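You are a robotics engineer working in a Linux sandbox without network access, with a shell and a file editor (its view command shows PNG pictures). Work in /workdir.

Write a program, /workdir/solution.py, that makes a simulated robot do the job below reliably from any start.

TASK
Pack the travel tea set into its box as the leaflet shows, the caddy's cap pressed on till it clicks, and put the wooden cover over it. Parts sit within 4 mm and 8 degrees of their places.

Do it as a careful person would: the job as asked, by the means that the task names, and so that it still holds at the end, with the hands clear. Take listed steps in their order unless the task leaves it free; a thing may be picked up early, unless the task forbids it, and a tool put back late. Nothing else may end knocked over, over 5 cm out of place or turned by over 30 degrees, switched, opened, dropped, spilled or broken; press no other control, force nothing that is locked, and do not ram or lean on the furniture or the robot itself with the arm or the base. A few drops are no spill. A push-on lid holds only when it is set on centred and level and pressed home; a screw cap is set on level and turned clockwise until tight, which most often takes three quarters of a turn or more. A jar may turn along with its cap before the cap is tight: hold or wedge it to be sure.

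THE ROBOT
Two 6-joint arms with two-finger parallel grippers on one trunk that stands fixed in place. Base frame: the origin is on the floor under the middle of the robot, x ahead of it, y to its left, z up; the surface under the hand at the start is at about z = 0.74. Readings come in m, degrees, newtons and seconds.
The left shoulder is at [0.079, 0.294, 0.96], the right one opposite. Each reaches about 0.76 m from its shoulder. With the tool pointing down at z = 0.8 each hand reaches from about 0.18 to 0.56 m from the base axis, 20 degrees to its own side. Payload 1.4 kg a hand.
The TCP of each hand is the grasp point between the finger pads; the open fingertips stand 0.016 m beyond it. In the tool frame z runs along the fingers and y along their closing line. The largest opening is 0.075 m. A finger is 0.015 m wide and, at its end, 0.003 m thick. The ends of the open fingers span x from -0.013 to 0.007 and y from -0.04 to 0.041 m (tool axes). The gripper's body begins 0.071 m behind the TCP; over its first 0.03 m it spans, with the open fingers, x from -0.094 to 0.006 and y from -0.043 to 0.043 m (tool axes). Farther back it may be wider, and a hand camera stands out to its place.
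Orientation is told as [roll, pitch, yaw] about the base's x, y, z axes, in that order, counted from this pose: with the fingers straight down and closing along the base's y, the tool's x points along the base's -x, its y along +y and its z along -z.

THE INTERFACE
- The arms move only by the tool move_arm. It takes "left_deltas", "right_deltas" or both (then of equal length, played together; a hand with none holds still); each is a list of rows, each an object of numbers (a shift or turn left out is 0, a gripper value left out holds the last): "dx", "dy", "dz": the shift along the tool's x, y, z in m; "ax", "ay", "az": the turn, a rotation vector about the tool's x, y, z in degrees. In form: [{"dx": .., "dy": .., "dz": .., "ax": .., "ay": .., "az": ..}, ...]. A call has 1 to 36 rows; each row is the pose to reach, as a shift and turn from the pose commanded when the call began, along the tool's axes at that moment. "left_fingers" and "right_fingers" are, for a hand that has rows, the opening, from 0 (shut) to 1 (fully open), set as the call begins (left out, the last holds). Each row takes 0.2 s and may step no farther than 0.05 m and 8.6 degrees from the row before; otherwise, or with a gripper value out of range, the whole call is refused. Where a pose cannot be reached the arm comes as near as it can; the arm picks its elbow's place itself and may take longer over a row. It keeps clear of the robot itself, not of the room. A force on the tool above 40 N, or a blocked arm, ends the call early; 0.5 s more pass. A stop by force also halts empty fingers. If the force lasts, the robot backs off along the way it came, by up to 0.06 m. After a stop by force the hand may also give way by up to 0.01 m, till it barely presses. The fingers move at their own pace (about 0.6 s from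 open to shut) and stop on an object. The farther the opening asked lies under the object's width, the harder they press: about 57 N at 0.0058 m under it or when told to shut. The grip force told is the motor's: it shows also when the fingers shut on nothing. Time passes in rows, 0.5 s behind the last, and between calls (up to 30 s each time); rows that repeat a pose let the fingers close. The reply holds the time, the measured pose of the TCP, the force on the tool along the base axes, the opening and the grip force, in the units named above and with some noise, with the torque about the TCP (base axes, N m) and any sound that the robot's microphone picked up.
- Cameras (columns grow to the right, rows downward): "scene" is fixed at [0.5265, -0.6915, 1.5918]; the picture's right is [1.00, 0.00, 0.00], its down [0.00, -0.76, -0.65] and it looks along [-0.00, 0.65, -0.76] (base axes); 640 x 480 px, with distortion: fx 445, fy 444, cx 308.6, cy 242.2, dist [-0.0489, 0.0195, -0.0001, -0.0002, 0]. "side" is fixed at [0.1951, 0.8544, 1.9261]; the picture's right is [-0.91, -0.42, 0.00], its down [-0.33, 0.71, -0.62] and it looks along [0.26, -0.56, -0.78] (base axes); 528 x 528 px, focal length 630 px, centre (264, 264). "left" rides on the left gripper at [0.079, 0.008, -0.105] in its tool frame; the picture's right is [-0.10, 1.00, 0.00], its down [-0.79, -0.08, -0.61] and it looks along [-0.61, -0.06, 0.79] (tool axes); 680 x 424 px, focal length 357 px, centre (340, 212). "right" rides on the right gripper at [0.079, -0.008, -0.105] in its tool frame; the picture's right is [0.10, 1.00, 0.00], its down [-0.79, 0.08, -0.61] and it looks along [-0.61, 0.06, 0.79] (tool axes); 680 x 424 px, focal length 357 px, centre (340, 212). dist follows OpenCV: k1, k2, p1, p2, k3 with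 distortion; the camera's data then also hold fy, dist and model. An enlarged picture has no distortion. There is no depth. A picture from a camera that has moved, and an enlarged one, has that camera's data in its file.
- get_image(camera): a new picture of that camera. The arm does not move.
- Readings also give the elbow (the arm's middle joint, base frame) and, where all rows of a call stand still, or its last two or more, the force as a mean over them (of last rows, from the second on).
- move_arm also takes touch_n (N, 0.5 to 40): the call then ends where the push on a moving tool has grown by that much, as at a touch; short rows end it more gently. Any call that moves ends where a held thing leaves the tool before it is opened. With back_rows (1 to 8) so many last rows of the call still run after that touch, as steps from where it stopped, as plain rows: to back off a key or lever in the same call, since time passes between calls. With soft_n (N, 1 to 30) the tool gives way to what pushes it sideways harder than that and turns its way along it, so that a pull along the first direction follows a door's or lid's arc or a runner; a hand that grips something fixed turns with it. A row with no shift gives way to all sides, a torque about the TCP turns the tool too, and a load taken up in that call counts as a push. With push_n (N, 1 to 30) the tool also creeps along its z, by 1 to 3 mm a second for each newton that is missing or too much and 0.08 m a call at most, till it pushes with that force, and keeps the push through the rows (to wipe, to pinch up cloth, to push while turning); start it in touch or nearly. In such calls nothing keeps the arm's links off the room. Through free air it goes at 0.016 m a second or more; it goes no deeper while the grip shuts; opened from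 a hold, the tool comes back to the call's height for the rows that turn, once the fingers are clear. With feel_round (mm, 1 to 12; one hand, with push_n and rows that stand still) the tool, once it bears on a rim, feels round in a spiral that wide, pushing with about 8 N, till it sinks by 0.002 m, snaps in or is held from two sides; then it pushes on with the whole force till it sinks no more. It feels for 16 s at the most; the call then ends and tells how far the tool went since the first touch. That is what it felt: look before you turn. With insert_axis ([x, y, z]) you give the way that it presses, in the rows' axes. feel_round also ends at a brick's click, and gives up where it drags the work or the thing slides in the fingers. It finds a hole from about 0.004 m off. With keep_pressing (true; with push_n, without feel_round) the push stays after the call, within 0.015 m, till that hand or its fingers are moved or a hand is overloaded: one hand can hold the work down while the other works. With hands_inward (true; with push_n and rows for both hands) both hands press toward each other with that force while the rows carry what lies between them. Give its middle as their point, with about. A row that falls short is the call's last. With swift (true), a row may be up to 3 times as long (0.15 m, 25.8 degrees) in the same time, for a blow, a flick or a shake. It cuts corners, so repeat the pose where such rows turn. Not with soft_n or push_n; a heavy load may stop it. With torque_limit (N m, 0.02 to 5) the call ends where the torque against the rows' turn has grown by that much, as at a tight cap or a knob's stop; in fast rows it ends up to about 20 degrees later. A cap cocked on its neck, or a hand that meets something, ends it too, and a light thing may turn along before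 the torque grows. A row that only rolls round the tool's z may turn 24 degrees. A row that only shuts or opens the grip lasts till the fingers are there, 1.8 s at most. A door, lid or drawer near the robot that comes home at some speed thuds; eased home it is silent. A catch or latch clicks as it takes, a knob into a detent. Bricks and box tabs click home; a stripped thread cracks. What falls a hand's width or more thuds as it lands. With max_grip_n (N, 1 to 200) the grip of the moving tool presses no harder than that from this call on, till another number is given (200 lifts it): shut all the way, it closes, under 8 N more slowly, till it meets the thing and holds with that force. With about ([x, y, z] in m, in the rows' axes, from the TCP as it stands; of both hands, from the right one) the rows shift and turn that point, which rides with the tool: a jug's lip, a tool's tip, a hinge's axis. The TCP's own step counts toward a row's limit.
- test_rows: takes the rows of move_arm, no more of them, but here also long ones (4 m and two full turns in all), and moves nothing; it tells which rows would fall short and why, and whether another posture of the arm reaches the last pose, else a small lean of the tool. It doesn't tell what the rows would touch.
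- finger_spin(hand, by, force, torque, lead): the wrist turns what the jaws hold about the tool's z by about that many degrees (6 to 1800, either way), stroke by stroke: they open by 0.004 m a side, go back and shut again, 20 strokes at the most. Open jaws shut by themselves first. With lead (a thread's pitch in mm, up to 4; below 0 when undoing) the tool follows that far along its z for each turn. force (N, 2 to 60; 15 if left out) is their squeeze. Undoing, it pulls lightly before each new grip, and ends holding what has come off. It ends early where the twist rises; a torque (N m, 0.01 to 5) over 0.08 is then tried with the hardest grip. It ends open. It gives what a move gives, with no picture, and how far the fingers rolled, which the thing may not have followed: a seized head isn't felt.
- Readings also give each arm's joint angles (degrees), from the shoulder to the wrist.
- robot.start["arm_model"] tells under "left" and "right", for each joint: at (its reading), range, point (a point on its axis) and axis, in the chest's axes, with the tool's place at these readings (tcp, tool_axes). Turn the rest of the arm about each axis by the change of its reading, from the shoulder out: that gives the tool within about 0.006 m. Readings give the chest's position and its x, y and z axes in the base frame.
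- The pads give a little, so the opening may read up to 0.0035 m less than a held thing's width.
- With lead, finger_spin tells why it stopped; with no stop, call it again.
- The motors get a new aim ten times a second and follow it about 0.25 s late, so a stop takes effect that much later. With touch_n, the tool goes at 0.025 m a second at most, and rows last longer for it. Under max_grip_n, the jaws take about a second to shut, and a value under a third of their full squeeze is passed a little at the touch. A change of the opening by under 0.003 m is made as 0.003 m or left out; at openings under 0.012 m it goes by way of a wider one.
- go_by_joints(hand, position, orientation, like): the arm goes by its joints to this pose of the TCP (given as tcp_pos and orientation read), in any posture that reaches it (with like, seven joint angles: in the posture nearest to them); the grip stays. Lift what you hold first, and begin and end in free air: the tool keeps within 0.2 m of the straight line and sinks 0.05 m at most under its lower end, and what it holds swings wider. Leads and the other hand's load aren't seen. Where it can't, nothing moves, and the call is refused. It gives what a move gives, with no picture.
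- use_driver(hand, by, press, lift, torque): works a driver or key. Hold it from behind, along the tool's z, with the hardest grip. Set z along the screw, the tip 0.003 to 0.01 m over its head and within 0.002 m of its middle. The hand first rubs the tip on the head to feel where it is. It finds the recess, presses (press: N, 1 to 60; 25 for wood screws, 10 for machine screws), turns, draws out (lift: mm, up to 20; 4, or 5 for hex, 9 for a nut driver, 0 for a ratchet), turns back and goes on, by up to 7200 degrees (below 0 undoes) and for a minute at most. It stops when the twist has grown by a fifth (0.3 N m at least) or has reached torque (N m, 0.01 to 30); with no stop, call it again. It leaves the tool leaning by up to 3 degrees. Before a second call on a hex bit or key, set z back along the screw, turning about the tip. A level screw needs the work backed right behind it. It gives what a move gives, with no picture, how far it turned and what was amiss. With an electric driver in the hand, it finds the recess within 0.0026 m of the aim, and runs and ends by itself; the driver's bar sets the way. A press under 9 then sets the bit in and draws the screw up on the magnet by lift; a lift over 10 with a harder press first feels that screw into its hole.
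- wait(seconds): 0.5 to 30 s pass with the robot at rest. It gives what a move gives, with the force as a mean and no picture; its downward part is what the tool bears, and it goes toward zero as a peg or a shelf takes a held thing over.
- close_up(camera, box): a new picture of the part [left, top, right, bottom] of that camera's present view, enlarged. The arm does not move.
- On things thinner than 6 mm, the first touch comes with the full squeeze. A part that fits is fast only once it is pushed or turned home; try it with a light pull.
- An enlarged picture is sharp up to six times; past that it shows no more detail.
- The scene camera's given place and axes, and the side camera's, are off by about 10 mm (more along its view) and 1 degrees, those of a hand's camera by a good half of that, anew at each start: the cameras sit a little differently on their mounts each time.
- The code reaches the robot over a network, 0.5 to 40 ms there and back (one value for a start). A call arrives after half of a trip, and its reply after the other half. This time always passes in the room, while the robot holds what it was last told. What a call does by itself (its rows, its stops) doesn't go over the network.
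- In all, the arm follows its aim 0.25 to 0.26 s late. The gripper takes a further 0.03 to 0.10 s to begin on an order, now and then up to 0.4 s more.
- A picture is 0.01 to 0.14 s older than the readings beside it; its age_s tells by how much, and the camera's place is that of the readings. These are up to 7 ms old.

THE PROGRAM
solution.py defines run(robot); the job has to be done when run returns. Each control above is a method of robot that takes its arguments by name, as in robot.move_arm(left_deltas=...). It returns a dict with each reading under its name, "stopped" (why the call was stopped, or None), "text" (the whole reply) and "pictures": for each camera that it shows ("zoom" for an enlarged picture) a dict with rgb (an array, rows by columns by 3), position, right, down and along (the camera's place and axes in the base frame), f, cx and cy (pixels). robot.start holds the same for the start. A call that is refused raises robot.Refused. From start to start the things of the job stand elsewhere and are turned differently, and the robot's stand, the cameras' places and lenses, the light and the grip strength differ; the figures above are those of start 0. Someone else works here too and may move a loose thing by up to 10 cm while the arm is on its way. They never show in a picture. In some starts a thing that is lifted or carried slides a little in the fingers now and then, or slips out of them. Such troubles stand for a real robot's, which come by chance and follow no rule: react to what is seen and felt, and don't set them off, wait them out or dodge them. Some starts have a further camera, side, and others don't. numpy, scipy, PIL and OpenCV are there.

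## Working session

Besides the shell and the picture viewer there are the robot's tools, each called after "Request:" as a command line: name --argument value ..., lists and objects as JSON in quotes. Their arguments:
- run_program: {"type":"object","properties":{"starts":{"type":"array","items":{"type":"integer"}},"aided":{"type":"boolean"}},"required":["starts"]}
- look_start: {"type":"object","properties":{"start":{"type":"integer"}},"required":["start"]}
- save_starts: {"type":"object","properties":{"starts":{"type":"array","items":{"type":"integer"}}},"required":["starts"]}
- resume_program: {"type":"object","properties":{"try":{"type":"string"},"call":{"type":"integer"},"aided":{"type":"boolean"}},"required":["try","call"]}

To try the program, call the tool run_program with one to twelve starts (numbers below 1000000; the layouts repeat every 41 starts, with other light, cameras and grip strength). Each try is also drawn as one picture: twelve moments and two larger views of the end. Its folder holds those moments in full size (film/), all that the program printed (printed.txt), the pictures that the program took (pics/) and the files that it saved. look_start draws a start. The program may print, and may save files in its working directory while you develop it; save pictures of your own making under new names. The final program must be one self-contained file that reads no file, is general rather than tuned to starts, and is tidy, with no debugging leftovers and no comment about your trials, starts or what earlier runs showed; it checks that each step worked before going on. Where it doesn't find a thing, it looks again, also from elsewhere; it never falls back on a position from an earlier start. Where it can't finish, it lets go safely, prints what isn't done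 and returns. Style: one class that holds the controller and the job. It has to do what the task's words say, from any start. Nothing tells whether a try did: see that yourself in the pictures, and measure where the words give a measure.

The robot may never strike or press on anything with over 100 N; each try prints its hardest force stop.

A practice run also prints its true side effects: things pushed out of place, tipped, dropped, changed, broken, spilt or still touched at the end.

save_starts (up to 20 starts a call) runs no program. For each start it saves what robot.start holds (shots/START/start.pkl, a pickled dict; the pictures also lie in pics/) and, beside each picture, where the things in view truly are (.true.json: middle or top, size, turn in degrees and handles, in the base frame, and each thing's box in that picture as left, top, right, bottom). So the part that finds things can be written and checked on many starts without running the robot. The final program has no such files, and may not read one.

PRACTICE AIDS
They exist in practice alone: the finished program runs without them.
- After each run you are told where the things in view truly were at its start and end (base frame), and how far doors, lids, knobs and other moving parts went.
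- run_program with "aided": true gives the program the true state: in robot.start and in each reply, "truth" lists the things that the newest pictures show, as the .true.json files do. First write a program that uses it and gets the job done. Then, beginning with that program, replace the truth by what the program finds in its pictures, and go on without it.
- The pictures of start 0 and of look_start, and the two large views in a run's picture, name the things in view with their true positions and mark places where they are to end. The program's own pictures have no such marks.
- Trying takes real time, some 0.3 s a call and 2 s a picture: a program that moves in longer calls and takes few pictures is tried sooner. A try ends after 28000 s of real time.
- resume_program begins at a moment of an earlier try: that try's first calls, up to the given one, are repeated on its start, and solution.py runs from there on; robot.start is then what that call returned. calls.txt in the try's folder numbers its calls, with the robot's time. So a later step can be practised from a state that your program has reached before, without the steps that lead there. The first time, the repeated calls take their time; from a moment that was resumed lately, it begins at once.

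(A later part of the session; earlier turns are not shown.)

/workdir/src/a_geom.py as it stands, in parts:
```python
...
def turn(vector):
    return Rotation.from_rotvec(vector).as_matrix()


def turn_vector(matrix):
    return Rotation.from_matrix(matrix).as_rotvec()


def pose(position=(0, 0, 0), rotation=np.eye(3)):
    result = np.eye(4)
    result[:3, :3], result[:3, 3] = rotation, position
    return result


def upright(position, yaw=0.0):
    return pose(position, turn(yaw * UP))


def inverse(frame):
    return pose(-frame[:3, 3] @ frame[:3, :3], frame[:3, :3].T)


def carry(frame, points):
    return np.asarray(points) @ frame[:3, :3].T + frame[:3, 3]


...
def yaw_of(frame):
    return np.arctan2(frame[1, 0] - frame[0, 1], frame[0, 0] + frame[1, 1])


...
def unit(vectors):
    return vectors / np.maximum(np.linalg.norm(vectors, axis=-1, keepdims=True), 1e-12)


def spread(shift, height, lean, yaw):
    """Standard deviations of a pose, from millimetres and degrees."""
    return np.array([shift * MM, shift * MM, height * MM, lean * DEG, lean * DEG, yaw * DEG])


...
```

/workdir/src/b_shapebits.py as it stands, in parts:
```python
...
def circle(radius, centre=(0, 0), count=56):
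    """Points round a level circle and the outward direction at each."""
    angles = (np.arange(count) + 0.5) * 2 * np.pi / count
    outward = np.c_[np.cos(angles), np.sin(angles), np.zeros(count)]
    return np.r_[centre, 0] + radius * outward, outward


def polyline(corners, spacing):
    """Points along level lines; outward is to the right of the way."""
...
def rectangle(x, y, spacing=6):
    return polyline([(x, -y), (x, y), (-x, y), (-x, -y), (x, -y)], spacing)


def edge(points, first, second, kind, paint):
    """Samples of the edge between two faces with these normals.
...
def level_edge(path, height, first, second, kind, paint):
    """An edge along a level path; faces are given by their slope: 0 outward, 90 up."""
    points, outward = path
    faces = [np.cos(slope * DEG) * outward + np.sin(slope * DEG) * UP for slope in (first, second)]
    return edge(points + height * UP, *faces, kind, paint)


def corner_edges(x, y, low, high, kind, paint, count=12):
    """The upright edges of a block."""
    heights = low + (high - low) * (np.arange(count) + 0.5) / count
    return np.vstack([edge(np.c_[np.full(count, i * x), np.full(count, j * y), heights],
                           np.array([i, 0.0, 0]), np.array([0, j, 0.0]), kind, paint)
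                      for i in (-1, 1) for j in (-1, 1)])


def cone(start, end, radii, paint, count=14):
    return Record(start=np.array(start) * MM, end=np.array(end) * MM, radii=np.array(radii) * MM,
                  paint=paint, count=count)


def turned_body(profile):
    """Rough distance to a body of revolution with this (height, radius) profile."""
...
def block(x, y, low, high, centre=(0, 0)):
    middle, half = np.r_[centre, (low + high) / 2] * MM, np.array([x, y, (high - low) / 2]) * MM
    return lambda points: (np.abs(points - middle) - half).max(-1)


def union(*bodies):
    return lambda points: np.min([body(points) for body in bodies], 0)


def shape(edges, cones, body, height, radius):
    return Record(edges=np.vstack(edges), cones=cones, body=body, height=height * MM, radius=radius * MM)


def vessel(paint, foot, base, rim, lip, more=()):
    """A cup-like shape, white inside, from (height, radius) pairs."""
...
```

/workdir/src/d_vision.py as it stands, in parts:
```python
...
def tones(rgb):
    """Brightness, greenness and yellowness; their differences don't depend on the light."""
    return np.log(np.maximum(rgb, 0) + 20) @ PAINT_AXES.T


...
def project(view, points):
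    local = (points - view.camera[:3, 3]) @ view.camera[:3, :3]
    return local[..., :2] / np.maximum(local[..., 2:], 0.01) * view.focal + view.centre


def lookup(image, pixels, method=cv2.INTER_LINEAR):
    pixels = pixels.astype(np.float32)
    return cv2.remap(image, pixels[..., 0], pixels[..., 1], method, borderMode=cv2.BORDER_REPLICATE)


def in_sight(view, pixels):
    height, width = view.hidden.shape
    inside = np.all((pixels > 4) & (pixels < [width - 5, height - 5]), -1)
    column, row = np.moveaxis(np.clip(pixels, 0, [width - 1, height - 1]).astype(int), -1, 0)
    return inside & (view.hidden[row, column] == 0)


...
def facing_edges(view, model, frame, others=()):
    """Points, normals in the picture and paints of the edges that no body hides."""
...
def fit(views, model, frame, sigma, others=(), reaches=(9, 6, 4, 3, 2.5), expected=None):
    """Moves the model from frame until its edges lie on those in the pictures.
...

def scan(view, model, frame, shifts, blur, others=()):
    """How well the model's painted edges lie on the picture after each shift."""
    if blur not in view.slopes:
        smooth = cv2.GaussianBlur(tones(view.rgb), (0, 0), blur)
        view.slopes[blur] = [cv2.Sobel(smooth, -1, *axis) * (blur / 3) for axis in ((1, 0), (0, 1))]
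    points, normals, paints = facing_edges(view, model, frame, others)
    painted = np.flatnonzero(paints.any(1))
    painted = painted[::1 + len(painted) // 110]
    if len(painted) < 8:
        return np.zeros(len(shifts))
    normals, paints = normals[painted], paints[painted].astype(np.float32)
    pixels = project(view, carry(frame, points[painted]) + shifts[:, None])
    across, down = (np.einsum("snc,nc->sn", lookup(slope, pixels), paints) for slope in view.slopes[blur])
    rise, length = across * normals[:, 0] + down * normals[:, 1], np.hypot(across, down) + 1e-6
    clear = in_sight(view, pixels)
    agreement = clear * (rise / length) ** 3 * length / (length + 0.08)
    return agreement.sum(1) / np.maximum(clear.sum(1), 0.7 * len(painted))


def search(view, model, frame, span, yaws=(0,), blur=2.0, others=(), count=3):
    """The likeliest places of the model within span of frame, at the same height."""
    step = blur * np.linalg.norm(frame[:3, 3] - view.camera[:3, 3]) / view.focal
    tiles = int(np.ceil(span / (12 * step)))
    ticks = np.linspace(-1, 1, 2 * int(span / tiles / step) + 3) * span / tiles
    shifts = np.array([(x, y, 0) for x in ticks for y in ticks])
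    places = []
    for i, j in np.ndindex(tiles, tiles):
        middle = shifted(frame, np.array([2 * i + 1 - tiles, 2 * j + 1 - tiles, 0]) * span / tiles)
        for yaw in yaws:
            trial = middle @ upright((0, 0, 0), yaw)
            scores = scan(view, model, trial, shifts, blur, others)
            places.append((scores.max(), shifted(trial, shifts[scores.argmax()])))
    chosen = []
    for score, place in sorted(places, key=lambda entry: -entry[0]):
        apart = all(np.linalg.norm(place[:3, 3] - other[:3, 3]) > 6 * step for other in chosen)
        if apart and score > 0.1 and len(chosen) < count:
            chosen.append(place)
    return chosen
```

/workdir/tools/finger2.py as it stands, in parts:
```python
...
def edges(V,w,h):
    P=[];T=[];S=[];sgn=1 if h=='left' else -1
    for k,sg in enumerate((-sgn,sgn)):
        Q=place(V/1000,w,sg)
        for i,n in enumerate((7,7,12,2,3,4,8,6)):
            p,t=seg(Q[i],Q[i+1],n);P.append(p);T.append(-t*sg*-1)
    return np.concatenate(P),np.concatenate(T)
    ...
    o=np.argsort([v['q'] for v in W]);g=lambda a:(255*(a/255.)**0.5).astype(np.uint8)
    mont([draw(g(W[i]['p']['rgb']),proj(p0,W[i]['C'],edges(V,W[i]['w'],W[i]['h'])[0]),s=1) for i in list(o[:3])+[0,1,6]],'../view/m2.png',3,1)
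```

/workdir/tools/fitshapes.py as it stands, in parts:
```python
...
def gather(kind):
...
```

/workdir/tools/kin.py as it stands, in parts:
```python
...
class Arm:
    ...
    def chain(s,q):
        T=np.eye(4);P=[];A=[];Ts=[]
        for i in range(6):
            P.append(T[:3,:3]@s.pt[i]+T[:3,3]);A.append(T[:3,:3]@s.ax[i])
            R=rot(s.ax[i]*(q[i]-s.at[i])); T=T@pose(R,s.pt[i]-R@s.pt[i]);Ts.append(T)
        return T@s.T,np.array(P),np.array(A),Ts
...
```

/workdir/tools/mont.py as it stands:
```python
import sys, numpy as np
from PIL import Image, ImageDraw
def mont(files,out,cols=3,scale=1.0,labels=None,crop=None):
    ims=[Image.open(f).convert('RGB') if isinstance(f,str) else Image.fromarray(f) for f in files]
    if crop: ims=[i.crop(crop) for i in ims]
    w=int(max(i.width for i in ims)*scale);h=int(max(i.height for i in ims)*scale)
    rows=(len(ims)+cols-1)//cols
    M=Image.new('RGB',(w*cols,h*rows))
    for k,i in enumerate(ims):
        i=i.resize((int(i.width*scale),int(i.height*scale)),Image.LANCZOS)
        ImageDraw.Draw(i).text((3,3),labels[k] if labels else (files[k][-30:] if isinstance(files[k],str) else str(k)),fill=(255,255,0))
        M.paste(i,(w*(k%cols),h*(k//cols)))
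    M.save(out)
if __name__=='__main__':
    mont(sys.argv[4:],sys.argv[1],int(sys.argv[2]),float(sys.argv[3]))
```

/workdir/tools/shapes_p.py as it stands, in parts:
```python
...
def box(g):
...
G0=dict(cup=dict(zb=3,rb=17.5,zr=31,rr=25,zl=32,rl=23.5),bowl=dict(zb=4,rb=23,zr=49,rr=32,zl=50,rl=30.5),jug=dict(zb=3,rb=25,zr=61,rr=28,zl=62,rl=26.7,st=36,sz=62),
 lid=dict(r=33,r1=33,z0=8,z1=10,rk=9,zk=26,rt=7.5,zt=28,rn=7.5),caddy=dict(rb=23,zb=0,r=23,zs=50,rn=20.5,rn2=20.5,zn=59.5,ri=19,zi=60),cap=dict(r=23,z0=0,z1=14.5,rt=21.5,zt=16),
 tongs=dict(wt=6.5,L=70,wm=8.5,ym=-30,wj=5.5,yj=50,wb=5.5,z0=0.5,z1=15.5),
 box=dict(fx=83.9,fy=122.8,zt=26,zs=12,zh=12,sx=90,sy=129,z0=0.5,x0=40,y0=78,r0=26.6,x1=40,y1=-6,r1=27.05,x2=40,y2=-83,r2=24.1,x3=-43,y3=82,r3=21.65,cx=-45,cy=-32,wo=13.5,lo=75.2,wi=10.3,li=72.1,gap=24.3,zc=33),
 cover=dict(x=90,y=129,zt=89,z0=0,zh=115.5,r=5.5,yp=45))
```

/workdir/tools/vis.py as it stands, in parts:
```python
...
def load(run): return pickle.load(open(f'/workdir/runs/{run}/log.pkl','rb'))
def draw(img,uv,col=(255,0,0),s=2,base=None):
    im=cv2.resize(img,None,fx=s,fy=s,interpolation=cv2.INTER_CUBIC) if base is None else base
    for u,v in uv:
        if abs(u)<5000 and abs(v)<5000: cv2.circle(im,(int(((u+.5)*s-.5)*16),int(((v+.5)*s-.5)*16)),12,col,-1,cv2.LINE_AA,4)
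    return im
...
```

View /workdir/view/m2.png

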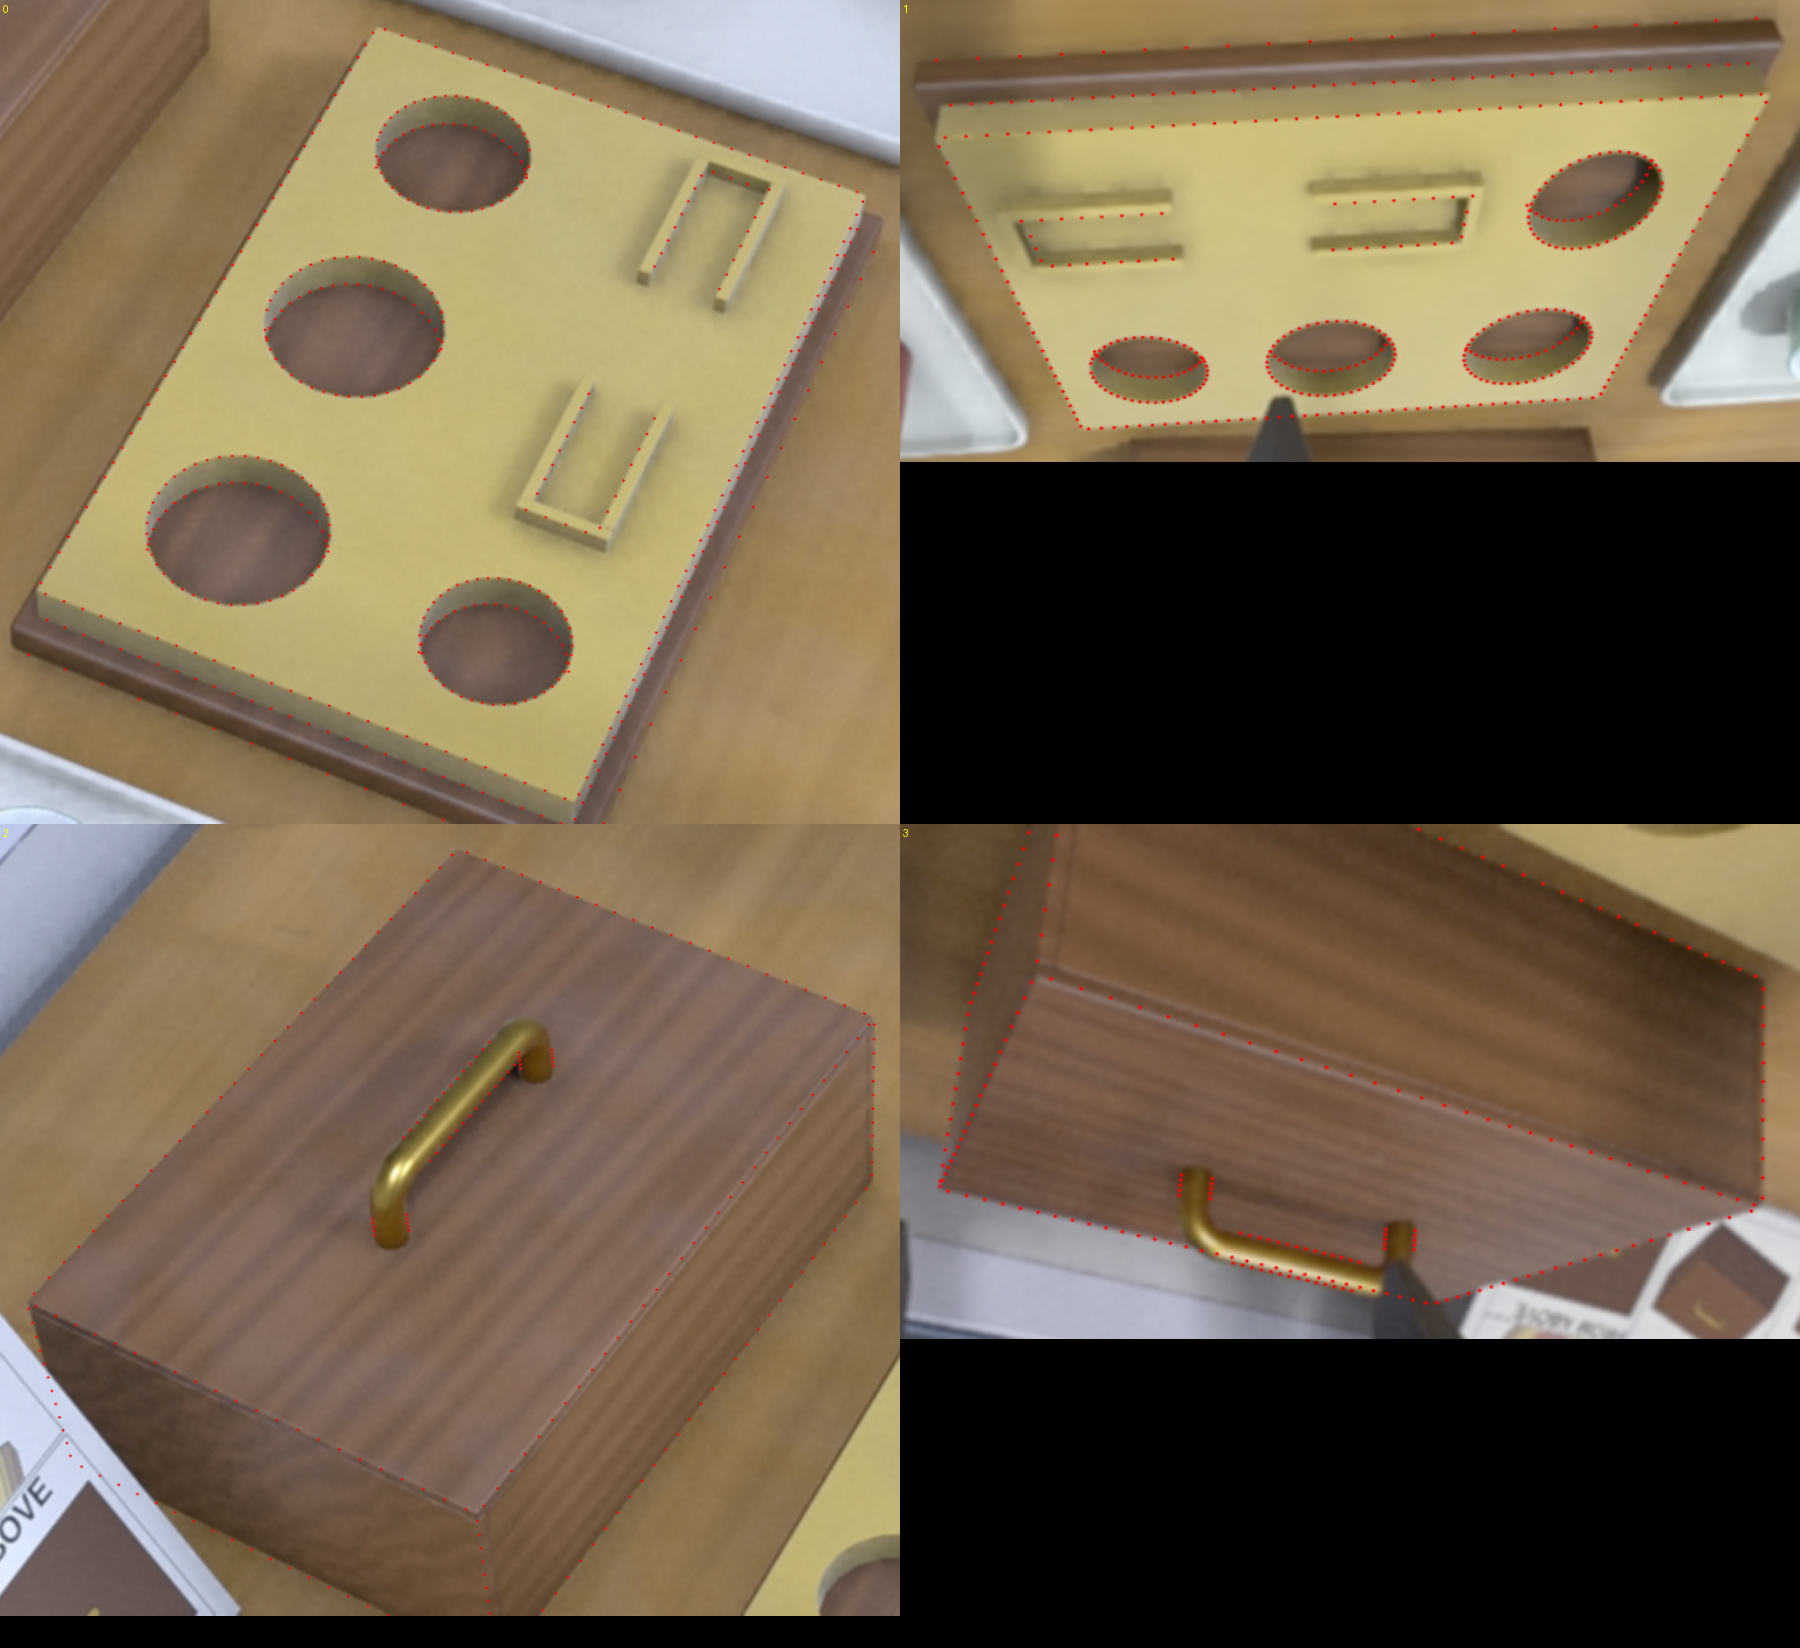

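```bash
cd /workdir/tools && python3 - <<'E'
from fitshapes import *
g=dict(G0['box']);g.update(fx=83.73,fy=122.71,zt=25.5,zs=12.09,zh=12.1,sx=89.87,x0=40.1,y0=78.12,r0=26.77,x1=40.14,y1=-6.05,r1=27.28,x2=40.1,y2=-83.19,r2=24.29,x3=-43.12,y3=82.08,r3=21.84)
m=box(g);m.edges=m.edges[m.edges[:,2]<0.03];ims=[]
for v,T,cam in gather('box'):
    if cam in('left','right') or v.focal<900:continue
    sg=spread(80,30,1.2,8);r=max((fit([v],m,P,sg,reaches=(22,16,12,9,7,5,4,3),expected=T) for P in search(v,m,T,0.035,blur=5.0)),key=lambda r:r.count)
    if r.quality<0.8:continue
    y,x=np.meshgrid(np.arange(-120,55,0.1),np.arange(-65,-25,0.1));P=np.dstack([x,y,np.full(x.shape,32.5)])*MM
    im=lookup(v.rgb,project(v,carry(r.frame,P)),cv2.INTER_CUBIC).mean(2);im=np.clip((im-np.median(im))*3+150,0,255).astype(np.uint8);im=np.dstack([im]*3)
    for a in range(-120,55,5):
        for b in range(-65,-25,5):cv2.circle(im,((a+120)*10,(b+65)*10),1,(255,0,0),-1)
        cv2.putText(im,str(a),((a+120)*10-10,20),0,0.4,(255,0,0))
    for b in range(-65,-25,5):cv2.putText(im,str(b),(5,(b+65)*10+4),0,0.4,(255,0,0))
    ims.append(im)
mont(ims,'../view/m2.png',1,1)
E
```

```text
(no output)
```

View /workdir/view/m2.png

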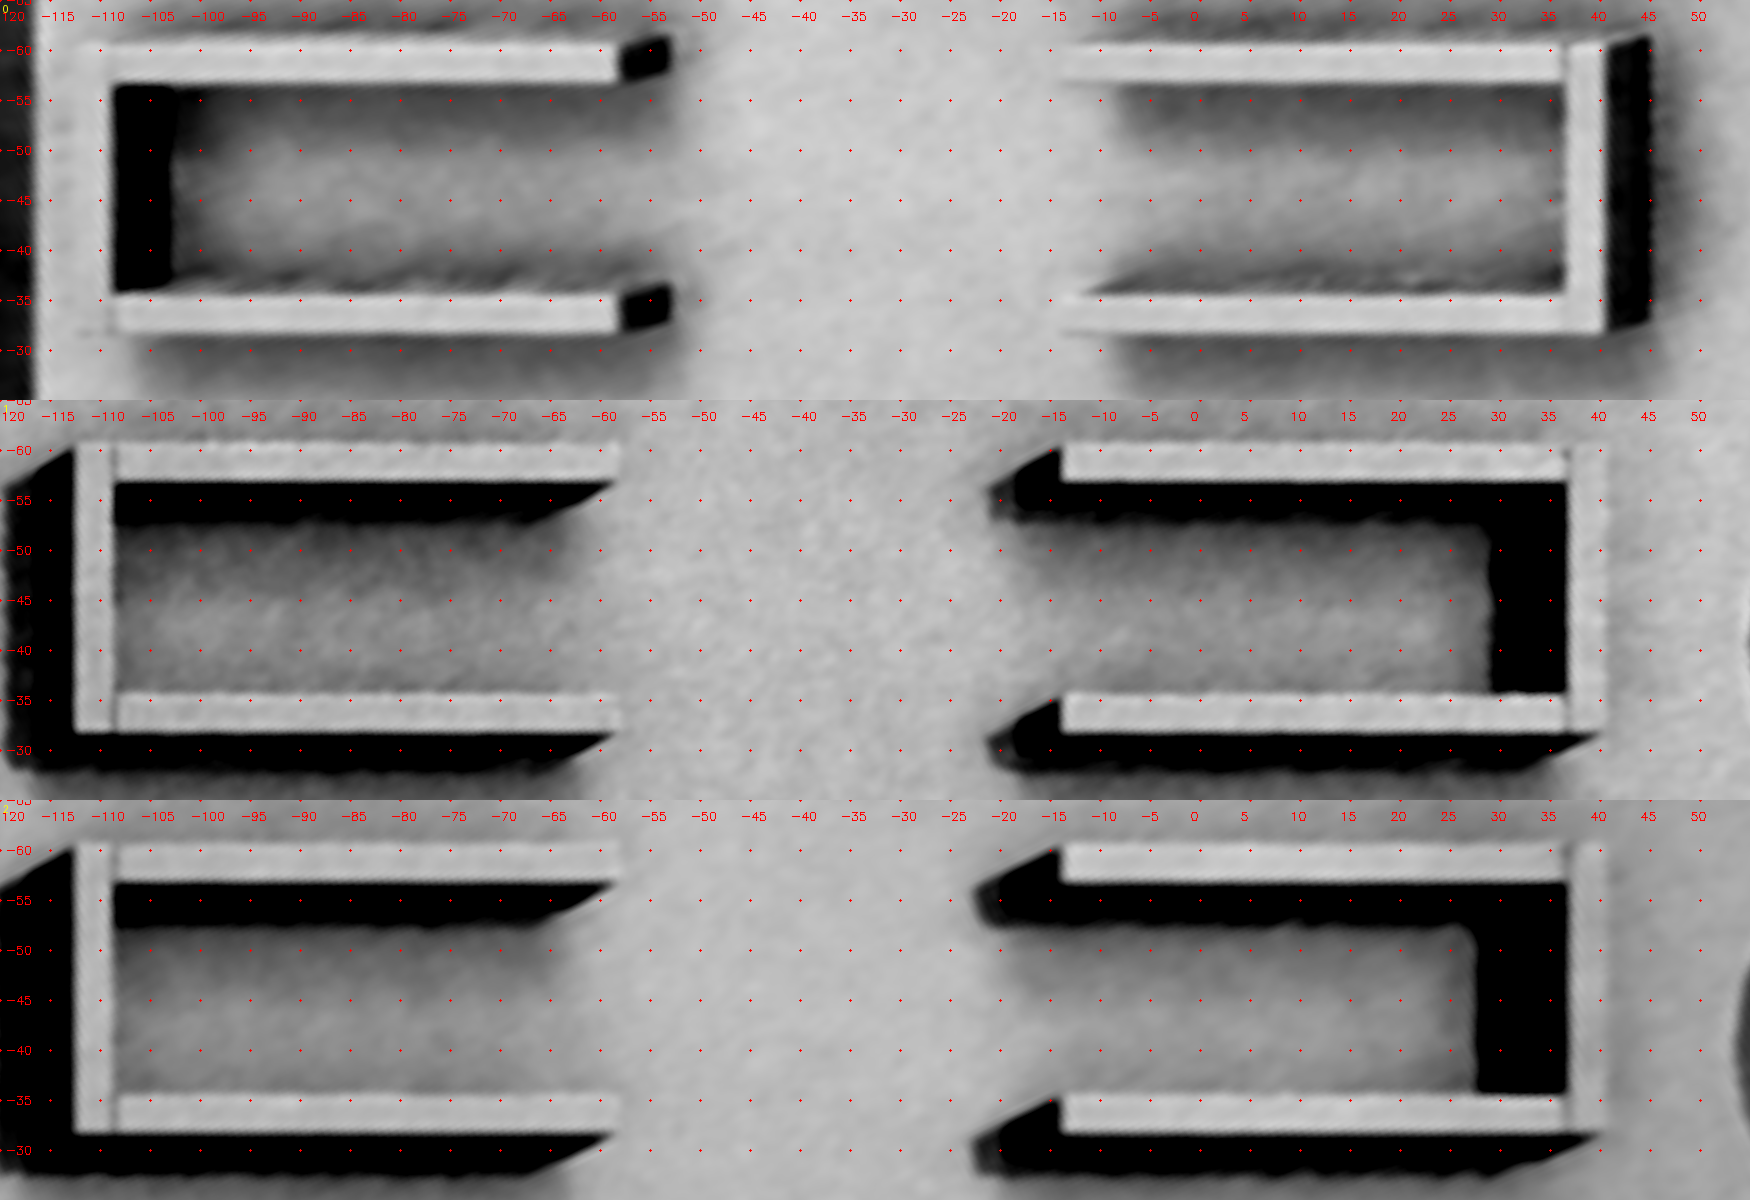

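```bash
cd /workdir && cat > src/c_models.py <<'E'
SLAB_TOP, FOAM_TOP, CRADLE_TOP = 12, 25.7, 32.7
HOLES = dict(bowl=((40, 78), 26.7), jug=((40, -6), 27.2), caddy=((40, -83), 24.2), cup=((-43, 82), 21.8))
CRADLE = (-46, -36)
BAR_HEIGHT = 113


def box_shape():
    top, slab = rectangle(83.5, 122.5), rectangle(89.7, 128.7, 12)
    edges = [level_edge(top, FOAM_TOP, 90, 0, OUTLINE, FOAM), level_edge(top, FOAM_TOP, 90, 0, RIDGE, ANY),
             level_edge(top, SLAB_TOP, 0, 90, GROOVE, FOAM), level_edge(slab, 0.5, 0, -90, OUTLINE, WOOD)]
    for centre, radius in HOLES.values():
        rim = circle(radius, centre, 44)
        edges += [level_edge(rim, FOAM_TOP, 90, 180, OUTLINE, FOAM), level_edge(rim, FOAM_TOP, 90, 180, RIDGE, ANY),
                  level_edge(rim, SLAB_TOP, 180, 90, GROOVE, FOAM)]
    for end in (-1, 1):
        for x, y, face in ((14.5, 76.5, 0), (10.5, 72.5, 180)):
            wall = np.add(CRADLE, end * np.array([(x, 22), (x, y), (-x, y), (-x, 22)]))
            edges.append(level_edge(polyline(wall, 9), CRADLE_TOP, 90, face, RIDGE, ANY))
    foam = block(83.5, 122.5, 0, FOAM_TOP)

    def holed_foam(points):
        holes = [radius * MM - np.linalg.norm(points[..., :2] - np.array(centre) * MM, axis=-1)
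                 for centre, radius in HOLES.values()]
        return np.max([foam(points), *holes], 0)
    return shape(edges, [], union(holed_foam, block(90, 129, 0, SLAB_TOP)), CRADLE_TOP, 157)


def cover_shape():
    rim = rectangle(89.8, 128.8, 7)
    edges = [level_edge(rim, 86.7, 90, 0, OUTLINE, ANY), level_edge(rim, 86.7, 90, 0, RIDGE, ANY),
             level_edge(rim, 0.2, 0, -90, OUTLINE, WOOD),
             corner_edges(89.7, 128.7, 0, 87, OUTLINE, WOOD), corner_edges(89.7, 128.7, 0, 87, RIDGE, ANY)]
    handle = [cone((0, -32, BAR_HEIGHT), (0, 32, BAR_HEIGHT), (5.8, 5.8), GOLD, 20)]
    handle += [cone((0, y, 88), (0, y, 102), (5.8, 5.8), GOLD, 7) for y in (-45, 45)]
    posts = [block(4, 4, 87, 112, (0, y)) for y in (-45, 45)]
    body = union(block(90, 129, 0, 87), block(4, 42, BAR_HEIGHT - 4, BAR_HEIGHT + 4), *posts)
    return shape(edges, handle, body, 121, 157)


def lid_shape():
    edges = [level_edge(circle(33), 6, 0, -90, OUTLINE, GREEN), level_edge(circle(33), 7.9, 0, 78, OUTLINE, GREEN),
             level_edge(circle(9.4, count=20), 27.3, -10, 85, OUTLINE, ANY)]
    profile = [(0, 27), (5.9, 27), (6, 33), (7.9, 33), (11.5, 18), (13.5, 7.5), (17, 7.5), (28, 9.5)]
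    return shape(edges, [cone((0, 0, 17), (0, 0, 27), (7.5, 9.4), ANY, 6)], turned_body(profile), 28, 33)


def caddy_shape():
    edges = [level_edge(circle(23), 0, 0, -90, OUTLINE, RED), level_edge(circle(23), 49.4, 0, 80, RIDGE, RED),
             level_edge(circle(20.7), 58.5, 0, 70, OUTLINE, ANY), level_edge(circle(18.7), 59.5, 180, 90, OUTLINE, ANY)]
    sides = [cone((0, 0, 0), (0, 0, 49), (23, 23), RED, 20), cone((0, 0, 52), (0, 0, 58), (20.7, 20.7), ANY, 4)]
    return shape(edges, sides, turned_body([(0, 23), (49.4, 23), (50.5, 20.7), (58.5, 20.7), (59.5, 19)]), 60, 23)


def cap_shape():
    edges = [level_edge(circle(23), 0, 0, -90, OUTLINE, GOLD), level_edge(circle(23), 14.5, 0, 45, OUTLINE, GOLD),
             level_edge(circle(21.7), 15.9, 45, 90, OUTLINE, GOLD), level_edge(circle(21.6), 16, 45, 90, RIDGE, ANY)]
    side = cone((0, 0, 0), (0, 0, 14.5), (23, 23), GOLD, 7)
    return shape(edges, [side], turned_body([(0, 23), (14.5, 23), (16, 21.5)]), 16, 23)


def tongs_shape(paint):
    """Two strips that bow out from the joint, which is at the +y end."""
    strip = np.array([(6.4, -70), (8.45, -30), (5.4, 51), (5.1, 70)])
    outside = polyline([*strip, *strip[::-1] * [-1, 1]], 5)
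    gap = strip[:3] - [3, 0]
    inside = polyline([*gap, *gap[::-1] * [-1, 1]], 7)
    edges = [level_edge(outside, 0.3, 0, -90, OUTLINE, paint), level_edge(outside, 16, 0, 90, OUTLINE, paint),
             level_edge(inside, 16, 180, 90, OUTLINE, ANY)]
    heights = np.linspace(2, 14, 6)[:, None] * UP
    for side in (-1, 1):
        across, along = np.array([side, 0.0, 0]), np.array([0, 1.0, 0])
        tip = polyline(np.array([(3.2, -70), (6.6, -70)]) * [side, 1] if side > 0 else [(-6.6, -70), (-3.2, -70)], 1)
        edges += [edge(heights + [side * 6.4, -70, 0], across, -along, OUTLINE, paint),
                  edge(heights + [side * 5.1, 70, 0], across, along, OUTLINE, paint),
                  level_edge(tip, 0.3, 0, -90, OUTLINE, paint), level_edge(tip, 16, 0, 90, RIDGE, ANY)]
    return shape(edges, [], block(5, 69, 1, 15), 16, 70)


def spout_shape():
    """The jug's spout, which points along +y."""
    edges = [level_edge(polyline([(7, 28), (0, 36), (-7, 28)], 1), 61, -30, 90, OUTLINE, CLAY)]
    return shape(edges, [], block(5, 4.5, 52, 61, (0, 31.5)), 62, 36)


SHAPES = dict(box=box_shape(), cover=cover_shape(), lid=lid_shape(), caddy=caddy_shape(), cap=cap_shape(),
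              tongs=tongs_shape(BAMBOO),
              cup=vessel(GREEN, 14, (4.4, 17.1), (31.2, 25), (32, 23.9)),
              bowl=vessel(GREEN, 18, (4.4, 22.6), (48.9, 32), (50, 30.8)),
              jug=vessel(CLAY, 22, (2.2, 23.8), (60.9, 28), (62, 26.9)))
SPOUT = spout_shape()

# The outline of a finger as its camera sees it: x, distance from the pad's face, z.
FINGER = np.array([(7.1, 20.5, -46), (7, 13.5, -29), (6.6, 7.3, -13.2), (6.3, 2.5, 14.6), (5.5, 0, 14.4),
                   (-4.8, 0, 14.3), (-17.3, 0, 0.3), (-34.8, 1.1, -19.5), (-48.6, 2, -35)]) * MM
FINGER_ROOT = np.array([(-78, 3, -68), (-40, 30, -70), (7, 31, -70), (7, 27, -59)]) * MM
OPENING = 0.075


def both_fingers(points, width):
    return [(points + [0, width / 2, 0]) * [1, side, 1] for side in (-1, 1)]


def finger_shape(width):
    rows = []
    for side, corners in zip((-1, 1), both_fingers(FINGER, width)):
        for k, count in enumerate((7, 7, 12, 2, 3, 4, 8, 6)):
            start, end = corners[k], corners[k + 1]
            points = start + (end - start) * (np.arange(count)[:, None] + 0.5) / count
            inward = (0, -side, 0) if k < 3 else (0, 0, -1) if k == 3 else (0, side, 0)
            rows.append(np.c_[points, np.tile(np.r_[unit(end - start), inward, DARK], (count, 1))])
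    rows = np.vstack(rows)
    to_camera = np.tile([0.6, 0, -0.8], (len(rows), 2))
    return shape([np.c_[rows, to_camera, np.zeros(len(rows))]], [], lambda points: points[..., 0] * 0 + 1, 0, 0)


def hand_points(width):
    """Points on the fingers, the gripper's body and the camera, in the tool frame."""
    rim = np.vstack([FINGER, FINGER_ROOT])
    rim = np.vstack([rim, (rim + np.roll(rim, 1, 0)) / 2])
    pad = np.array([(x, 0, z) for z in range(5, -60, -8) for x in np.linspace(7, 0.9 * z - 16, 6)]) * MM
    body = np.array([(x, y, z) for x in (-94, -44, 7) for y in (-43, 0, 43) for z in (-71, -101)]) * MM
    wrist = np.array([(x, y, z) for x, y in ((-80, 0), (-8, 0), (-44, -36), (-44, 36)) for z in (-140, -190, -230)]) * MM
    camera = np.array([85, 0, -113]) * MM + np.vstack([np.eye(3), -np.eye(3), [(0.7, 0, 0.7)]]) * [0.02, 0.028, 0.02]
    rod = np.array([(20, 0, -115), (45, 0, -110)]) * MM
    return np.vstack([*both_fingers(np.vstack([rim, pad]), width), body, wrist, camera, rod])


E
cat > src/e_kin.py <<'E'
# -------------------------------------------------------------- kinematics

JOINTS = [0, 1, 3, 4, 5, 6]


def read_arm(start, hand):
    """The arm's joint axes in the base frame, as they lie at the start."""
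    model = start["arm_model"][hand]
    chest = pose(start["chest position"], Rotation.from_matrix(np.transpose(start["chest axes"])).as_matrix())
    tool = pose(model["tcp"], Rotation.from_matrix(np.transpose(model["tool_axes"])).as_matrix())
    return Record(zero=np.array(model["at"])[JOINTS] * DEG, limits=np.array(model["range"])[JOINTS] * DEG,
                  points=carry(chest, np.array(model["point"])[JOINTS]),
                  axes=unit(np.array(model["axis"])[JOINTS]) @ chest[:3, :3].T, tool=chest @ tool)


def forward(chain, angles):
    """Tool poses for rows of joint angles, and how each joint shifts and turns the tool."""
    angles = np.atleast_2d(angles)
    frames, points, axes = np.tile(np.eye(4), (len(angles), 1, 1)), [], []
    for point, axis, angle in zip(chain.points, chain.axes, (angles - chain.zero).T):
        points.append(frames[:, :3, :3] @ point + frames[:, :3, 3])
        axes.append(frames[:, :3, :3] @ axis)
        joint = np.tile(np.eye(4), (len(angles), 1, 1))
        joint[:, :3, :3] = turn(angle[:, None] * axis)
        joint[:, :3, 3] = point - joint[:, :3, :3] @ point
        frames = frames @ joint
    frames = frames @ chain.tool
    points, axes = np.array(points), np.array(axes)
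    return frames, np.concatenate([np.cross(axes, frames[:, :3, 3] - points), axes], 2).transpose(1, 2, 0)


def pose_errors(goals, frames):
    turns = turn_vector(goals[:, :3, :3] @ frames[:, :3, :3].transpose(0, 2, 1))
    return np.c_[goals[:, :3, 3] - frames[:, :3, 3], turns]


def backward(chain, goals, limits, seed):
    """Joint angles that come nearest to each goal, and the distance that is left."""
    goals, weights = np.array(goals), np.array([1, 1, 1, 0.3, 0.3, 0.3])
    angles = np.tile(seed, (len(goals), 1))
    for _ in range(40):
        frames, effects = forward(chain, angles)
        errors, effects = pose_errors(goals, frames) * weights, effects * weights[:, None]
        left = np.linalg.norm(errors, axis=1)
        if left.max() < 1e-6:
            break
        damping = (1e-5 + 0.05 * left ** 2)[:, None, None] * np.eye(6)
        across = effects.transpose(0, 2, 1)
        steps = np.linalg.solve(across @ effects + damping, across @ errors[..., None])[..., 0]
        steps /= np.maximum(1, np.abs(steps).max(1, keepdims=True) / 0.4)
        angles = np.clip(angles + steps, *limits.T)
    return angles, left


def glide(start, goals, pace):
    """Poses along straight lines through the goals, slowing down toward the last."""
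    path = []
    for number, goal in enumerate(goals, 1):
        shift, swing = goal[:3, 3] - start[:3, 3], yaw_of(goal @ inverse(start))
        rest = turn_vector(start[:3, :3].T @ turn(-swing * UP) @ goal[:3, :3])
        length = max(np.linalg.norm(shift), np.hypot(swing, np.linalg.norm(rest)) * 0.3, 1e-6)
        marks, step = [length], 0.002 if number == len(goals) else pace / 2
        while marks[-1] > step:
            marks.append(marks[-1] - step)
            step = min(2 * step, pace, max(marks[-1] / 2, pace / 4))
        path += [pose(start[:3, 3] + share * shift, turn(share * swing * UP) @ start[:3, :3] @ turn(share * rest))
                 for share in np.array(marks[::-1]) / length]
        start = goal
    return np.array(path)


E
python3 - <<'E'
s=open('src/d_vision.py').read()
a=s.index('def scan(');b=s.index('def search(')
s=s[:a]+'''def paint_slopes(view, paint, blur):
    """The gradient of a paint over the picture."""
    if (paint, blur) not in view.slopes:
        smooth = cv2.GaussianBlur(tones(view.rgb) @ np.float32(paint), (0, 0), blur)
        view.slopes[paint, blur] = np.dstack([cv2.Sobel(smooth, -1, 1, 0), cv2.Sobel(smooth, -1, 0, 1)]) * (blur / 3)
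    return view.slopes[paint, blur]


def scan(view, model, frame, shifts, blur, others=()):
    """How well the model's painted edges lie on the picture after each shift."""
    points, normals, paints = facing_edges(view, model, frame, others)
    painted = np.flatnonzero(paints.any(1))
    painted = painted[::1 + len(painted) // 100]
    total, shown = np.zeros(len(shifts)), np.zeros(len(shifts))
    for paint in set(map(tuple, paints[painted])):
        rows = painted[(paints[painted] == paint).all(1)]
        pixels = project(view, carry(frame, points[rows]) + shifts[:, None])
        slopes, clear = lookup(paint_slopes(view, paint, blur), pixels), in_sight(view, pixels)
        length = np.hypot(slopes[..., 0], slopes[..., 1]) + 1e-6
        cosine = np.einsum("snc,nc->sn", slopes, normals[rows]) / length
        total += np.sum(clear * cosine * cosine * cosine * length / (length + 0.08), 1)
        shown += clear.sum(1)
    return total / np.maximum(shown, max(0.7 * len(painted), 12))


'''+s[b:]
open('src/d_vision.py','w').write(s)
E
cat > tools/lib.py <<'E'
import sys,pickle; sys.path.insert(0,'/workdir/tools')
import glob as _g
for _f in sorted(_g.glob('/workdir/src/[a-f]_*.py')): exec(compile(open(_f).read(),_f,'exec'))
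from mont import mont
import vis
np.set_printoptions(precision=4,suppress=True,linewidth=170)
NAMES=dict(cup='green china cup',bowl='green brewing bowl',jug='brown sharing jug',lid='green bowl lid',caddy='red tea caddy',cap='gold caddy cap',tongs='bamboo cup tongs',box='tea set box',cover='wooden box cover')
def start(k): return pickle.load(open(f'/workdir/shots/{k}/start.pkl','rb'))
def truth(k):
    import json,glob
    out={}
    for f in glob.glob(f'/workdir/shots/{k}/pics/*.true.json'):
        for t in json.load(open(f))['things']:
            if t['centre'] not in [u['centre'] for u in out.get(t['name'],[])]: out.setdefault(t['name'],[]).append(t)
    return out
def true_frame(t): return upright(t['centre'][:2]+[t['foot_top_z'][0]],np.radians(t['yaw']+90))
def gam(rgb): return (255*(np.clip(rgb,0,255)/255)**.7).astype(np.uint8)
E
cat > /tmp/a.py <<'E'
import sys; sys.path.insert(0,'/workdir/tools')
from lib import *
s=start(0);print(s['arm_model']['left'],s['chest axes'])
# spout close views
from fitshapes import gather
ims=[]
for v,T,cam in gather('jug'):
    m=SHAPES['jug'];sg=spread(80,30,5 if cam in('left','right') else 1.2,0.01)
    rs=[fit([v],m,P,sg,reaches=(22,16,12,9,7,5,4,3),expected=T) for P in search(v,m,T,0.06,blur=4.)]
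    if not rs:continue
    r=max(rs,key=lambda r:r.count)
    if r.quality<0.6 or r.seen<0.6:continue
    V=np.array([(7,27,61),(0,36,61),(-7,27,61),(0,27,50)])*MM;px=project(v,carry(r.frame,V));im=vis.draw(gam(v.rgb),px,s=4);c=(px.mean(0)*4).astype(int)
    k=int(v.focal/np.linalg.norm(v.camera[:3,3]-T[:3,3])*0.02*4);im=cv2.copyMakeBorder(im,k,k,k,k,0)[c[1]:c[1]+2*k,c[0]:c[0]+2*k]
    if im.size and min(im.shape[:2])>10: ims.append(cv2.resize(im,(380,380)))
mont(ims,'/workdir/view/m2.png',5,1)
E
python3 /tmp/a.py
```

```text
{'at': [16.42, 13.78, 0.0, 92.84, 73.03, 89.55, 16.49], 'range': [[-148.0, 173.0], [-88.0, 118.0], [0.0, 0.0], [2.0, 175.0], [-88.0, 88.0], [2.0, 178.0], [-118.0, 118.0]], 'point': [[0.06, 0.3, -0.0409], [0.0792, 0.2943, 0.0], [0.0792, 0.2943, 0.0], [0.1395, 0.2765, 0.2564], [0.3812, 0.2053, 0.2438], [0.4195, 0.1941, 0.1701], [0.3817, 0.2049, 0.1345]], 'axis': [[0.0, 0.0, -1.0], [0.2827, 0.9592, 0.0], [0.0, 0.0, 0.0], [0.2827, 0.9592, 0.0], [0.2827, 0.9592, 0.0], [0.9592, -0.2827, 0.0061], [-0.0036, 0.0093, 1.0]], 'slides': [False, False, False, False, False, False, False], 'tcp': [0.3382, 0.2036, 0.0034], 'tool_axes': [[-1.0, -0.0012, -0.0036], [-0.0012, 1.0, -0.0093], [0.0036, -0.0093, -1.0]]} [[1.0, 0.0, 0.0], [0.0, 1.0, 0.0], [0.0, 0.0, 1.0]]
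```

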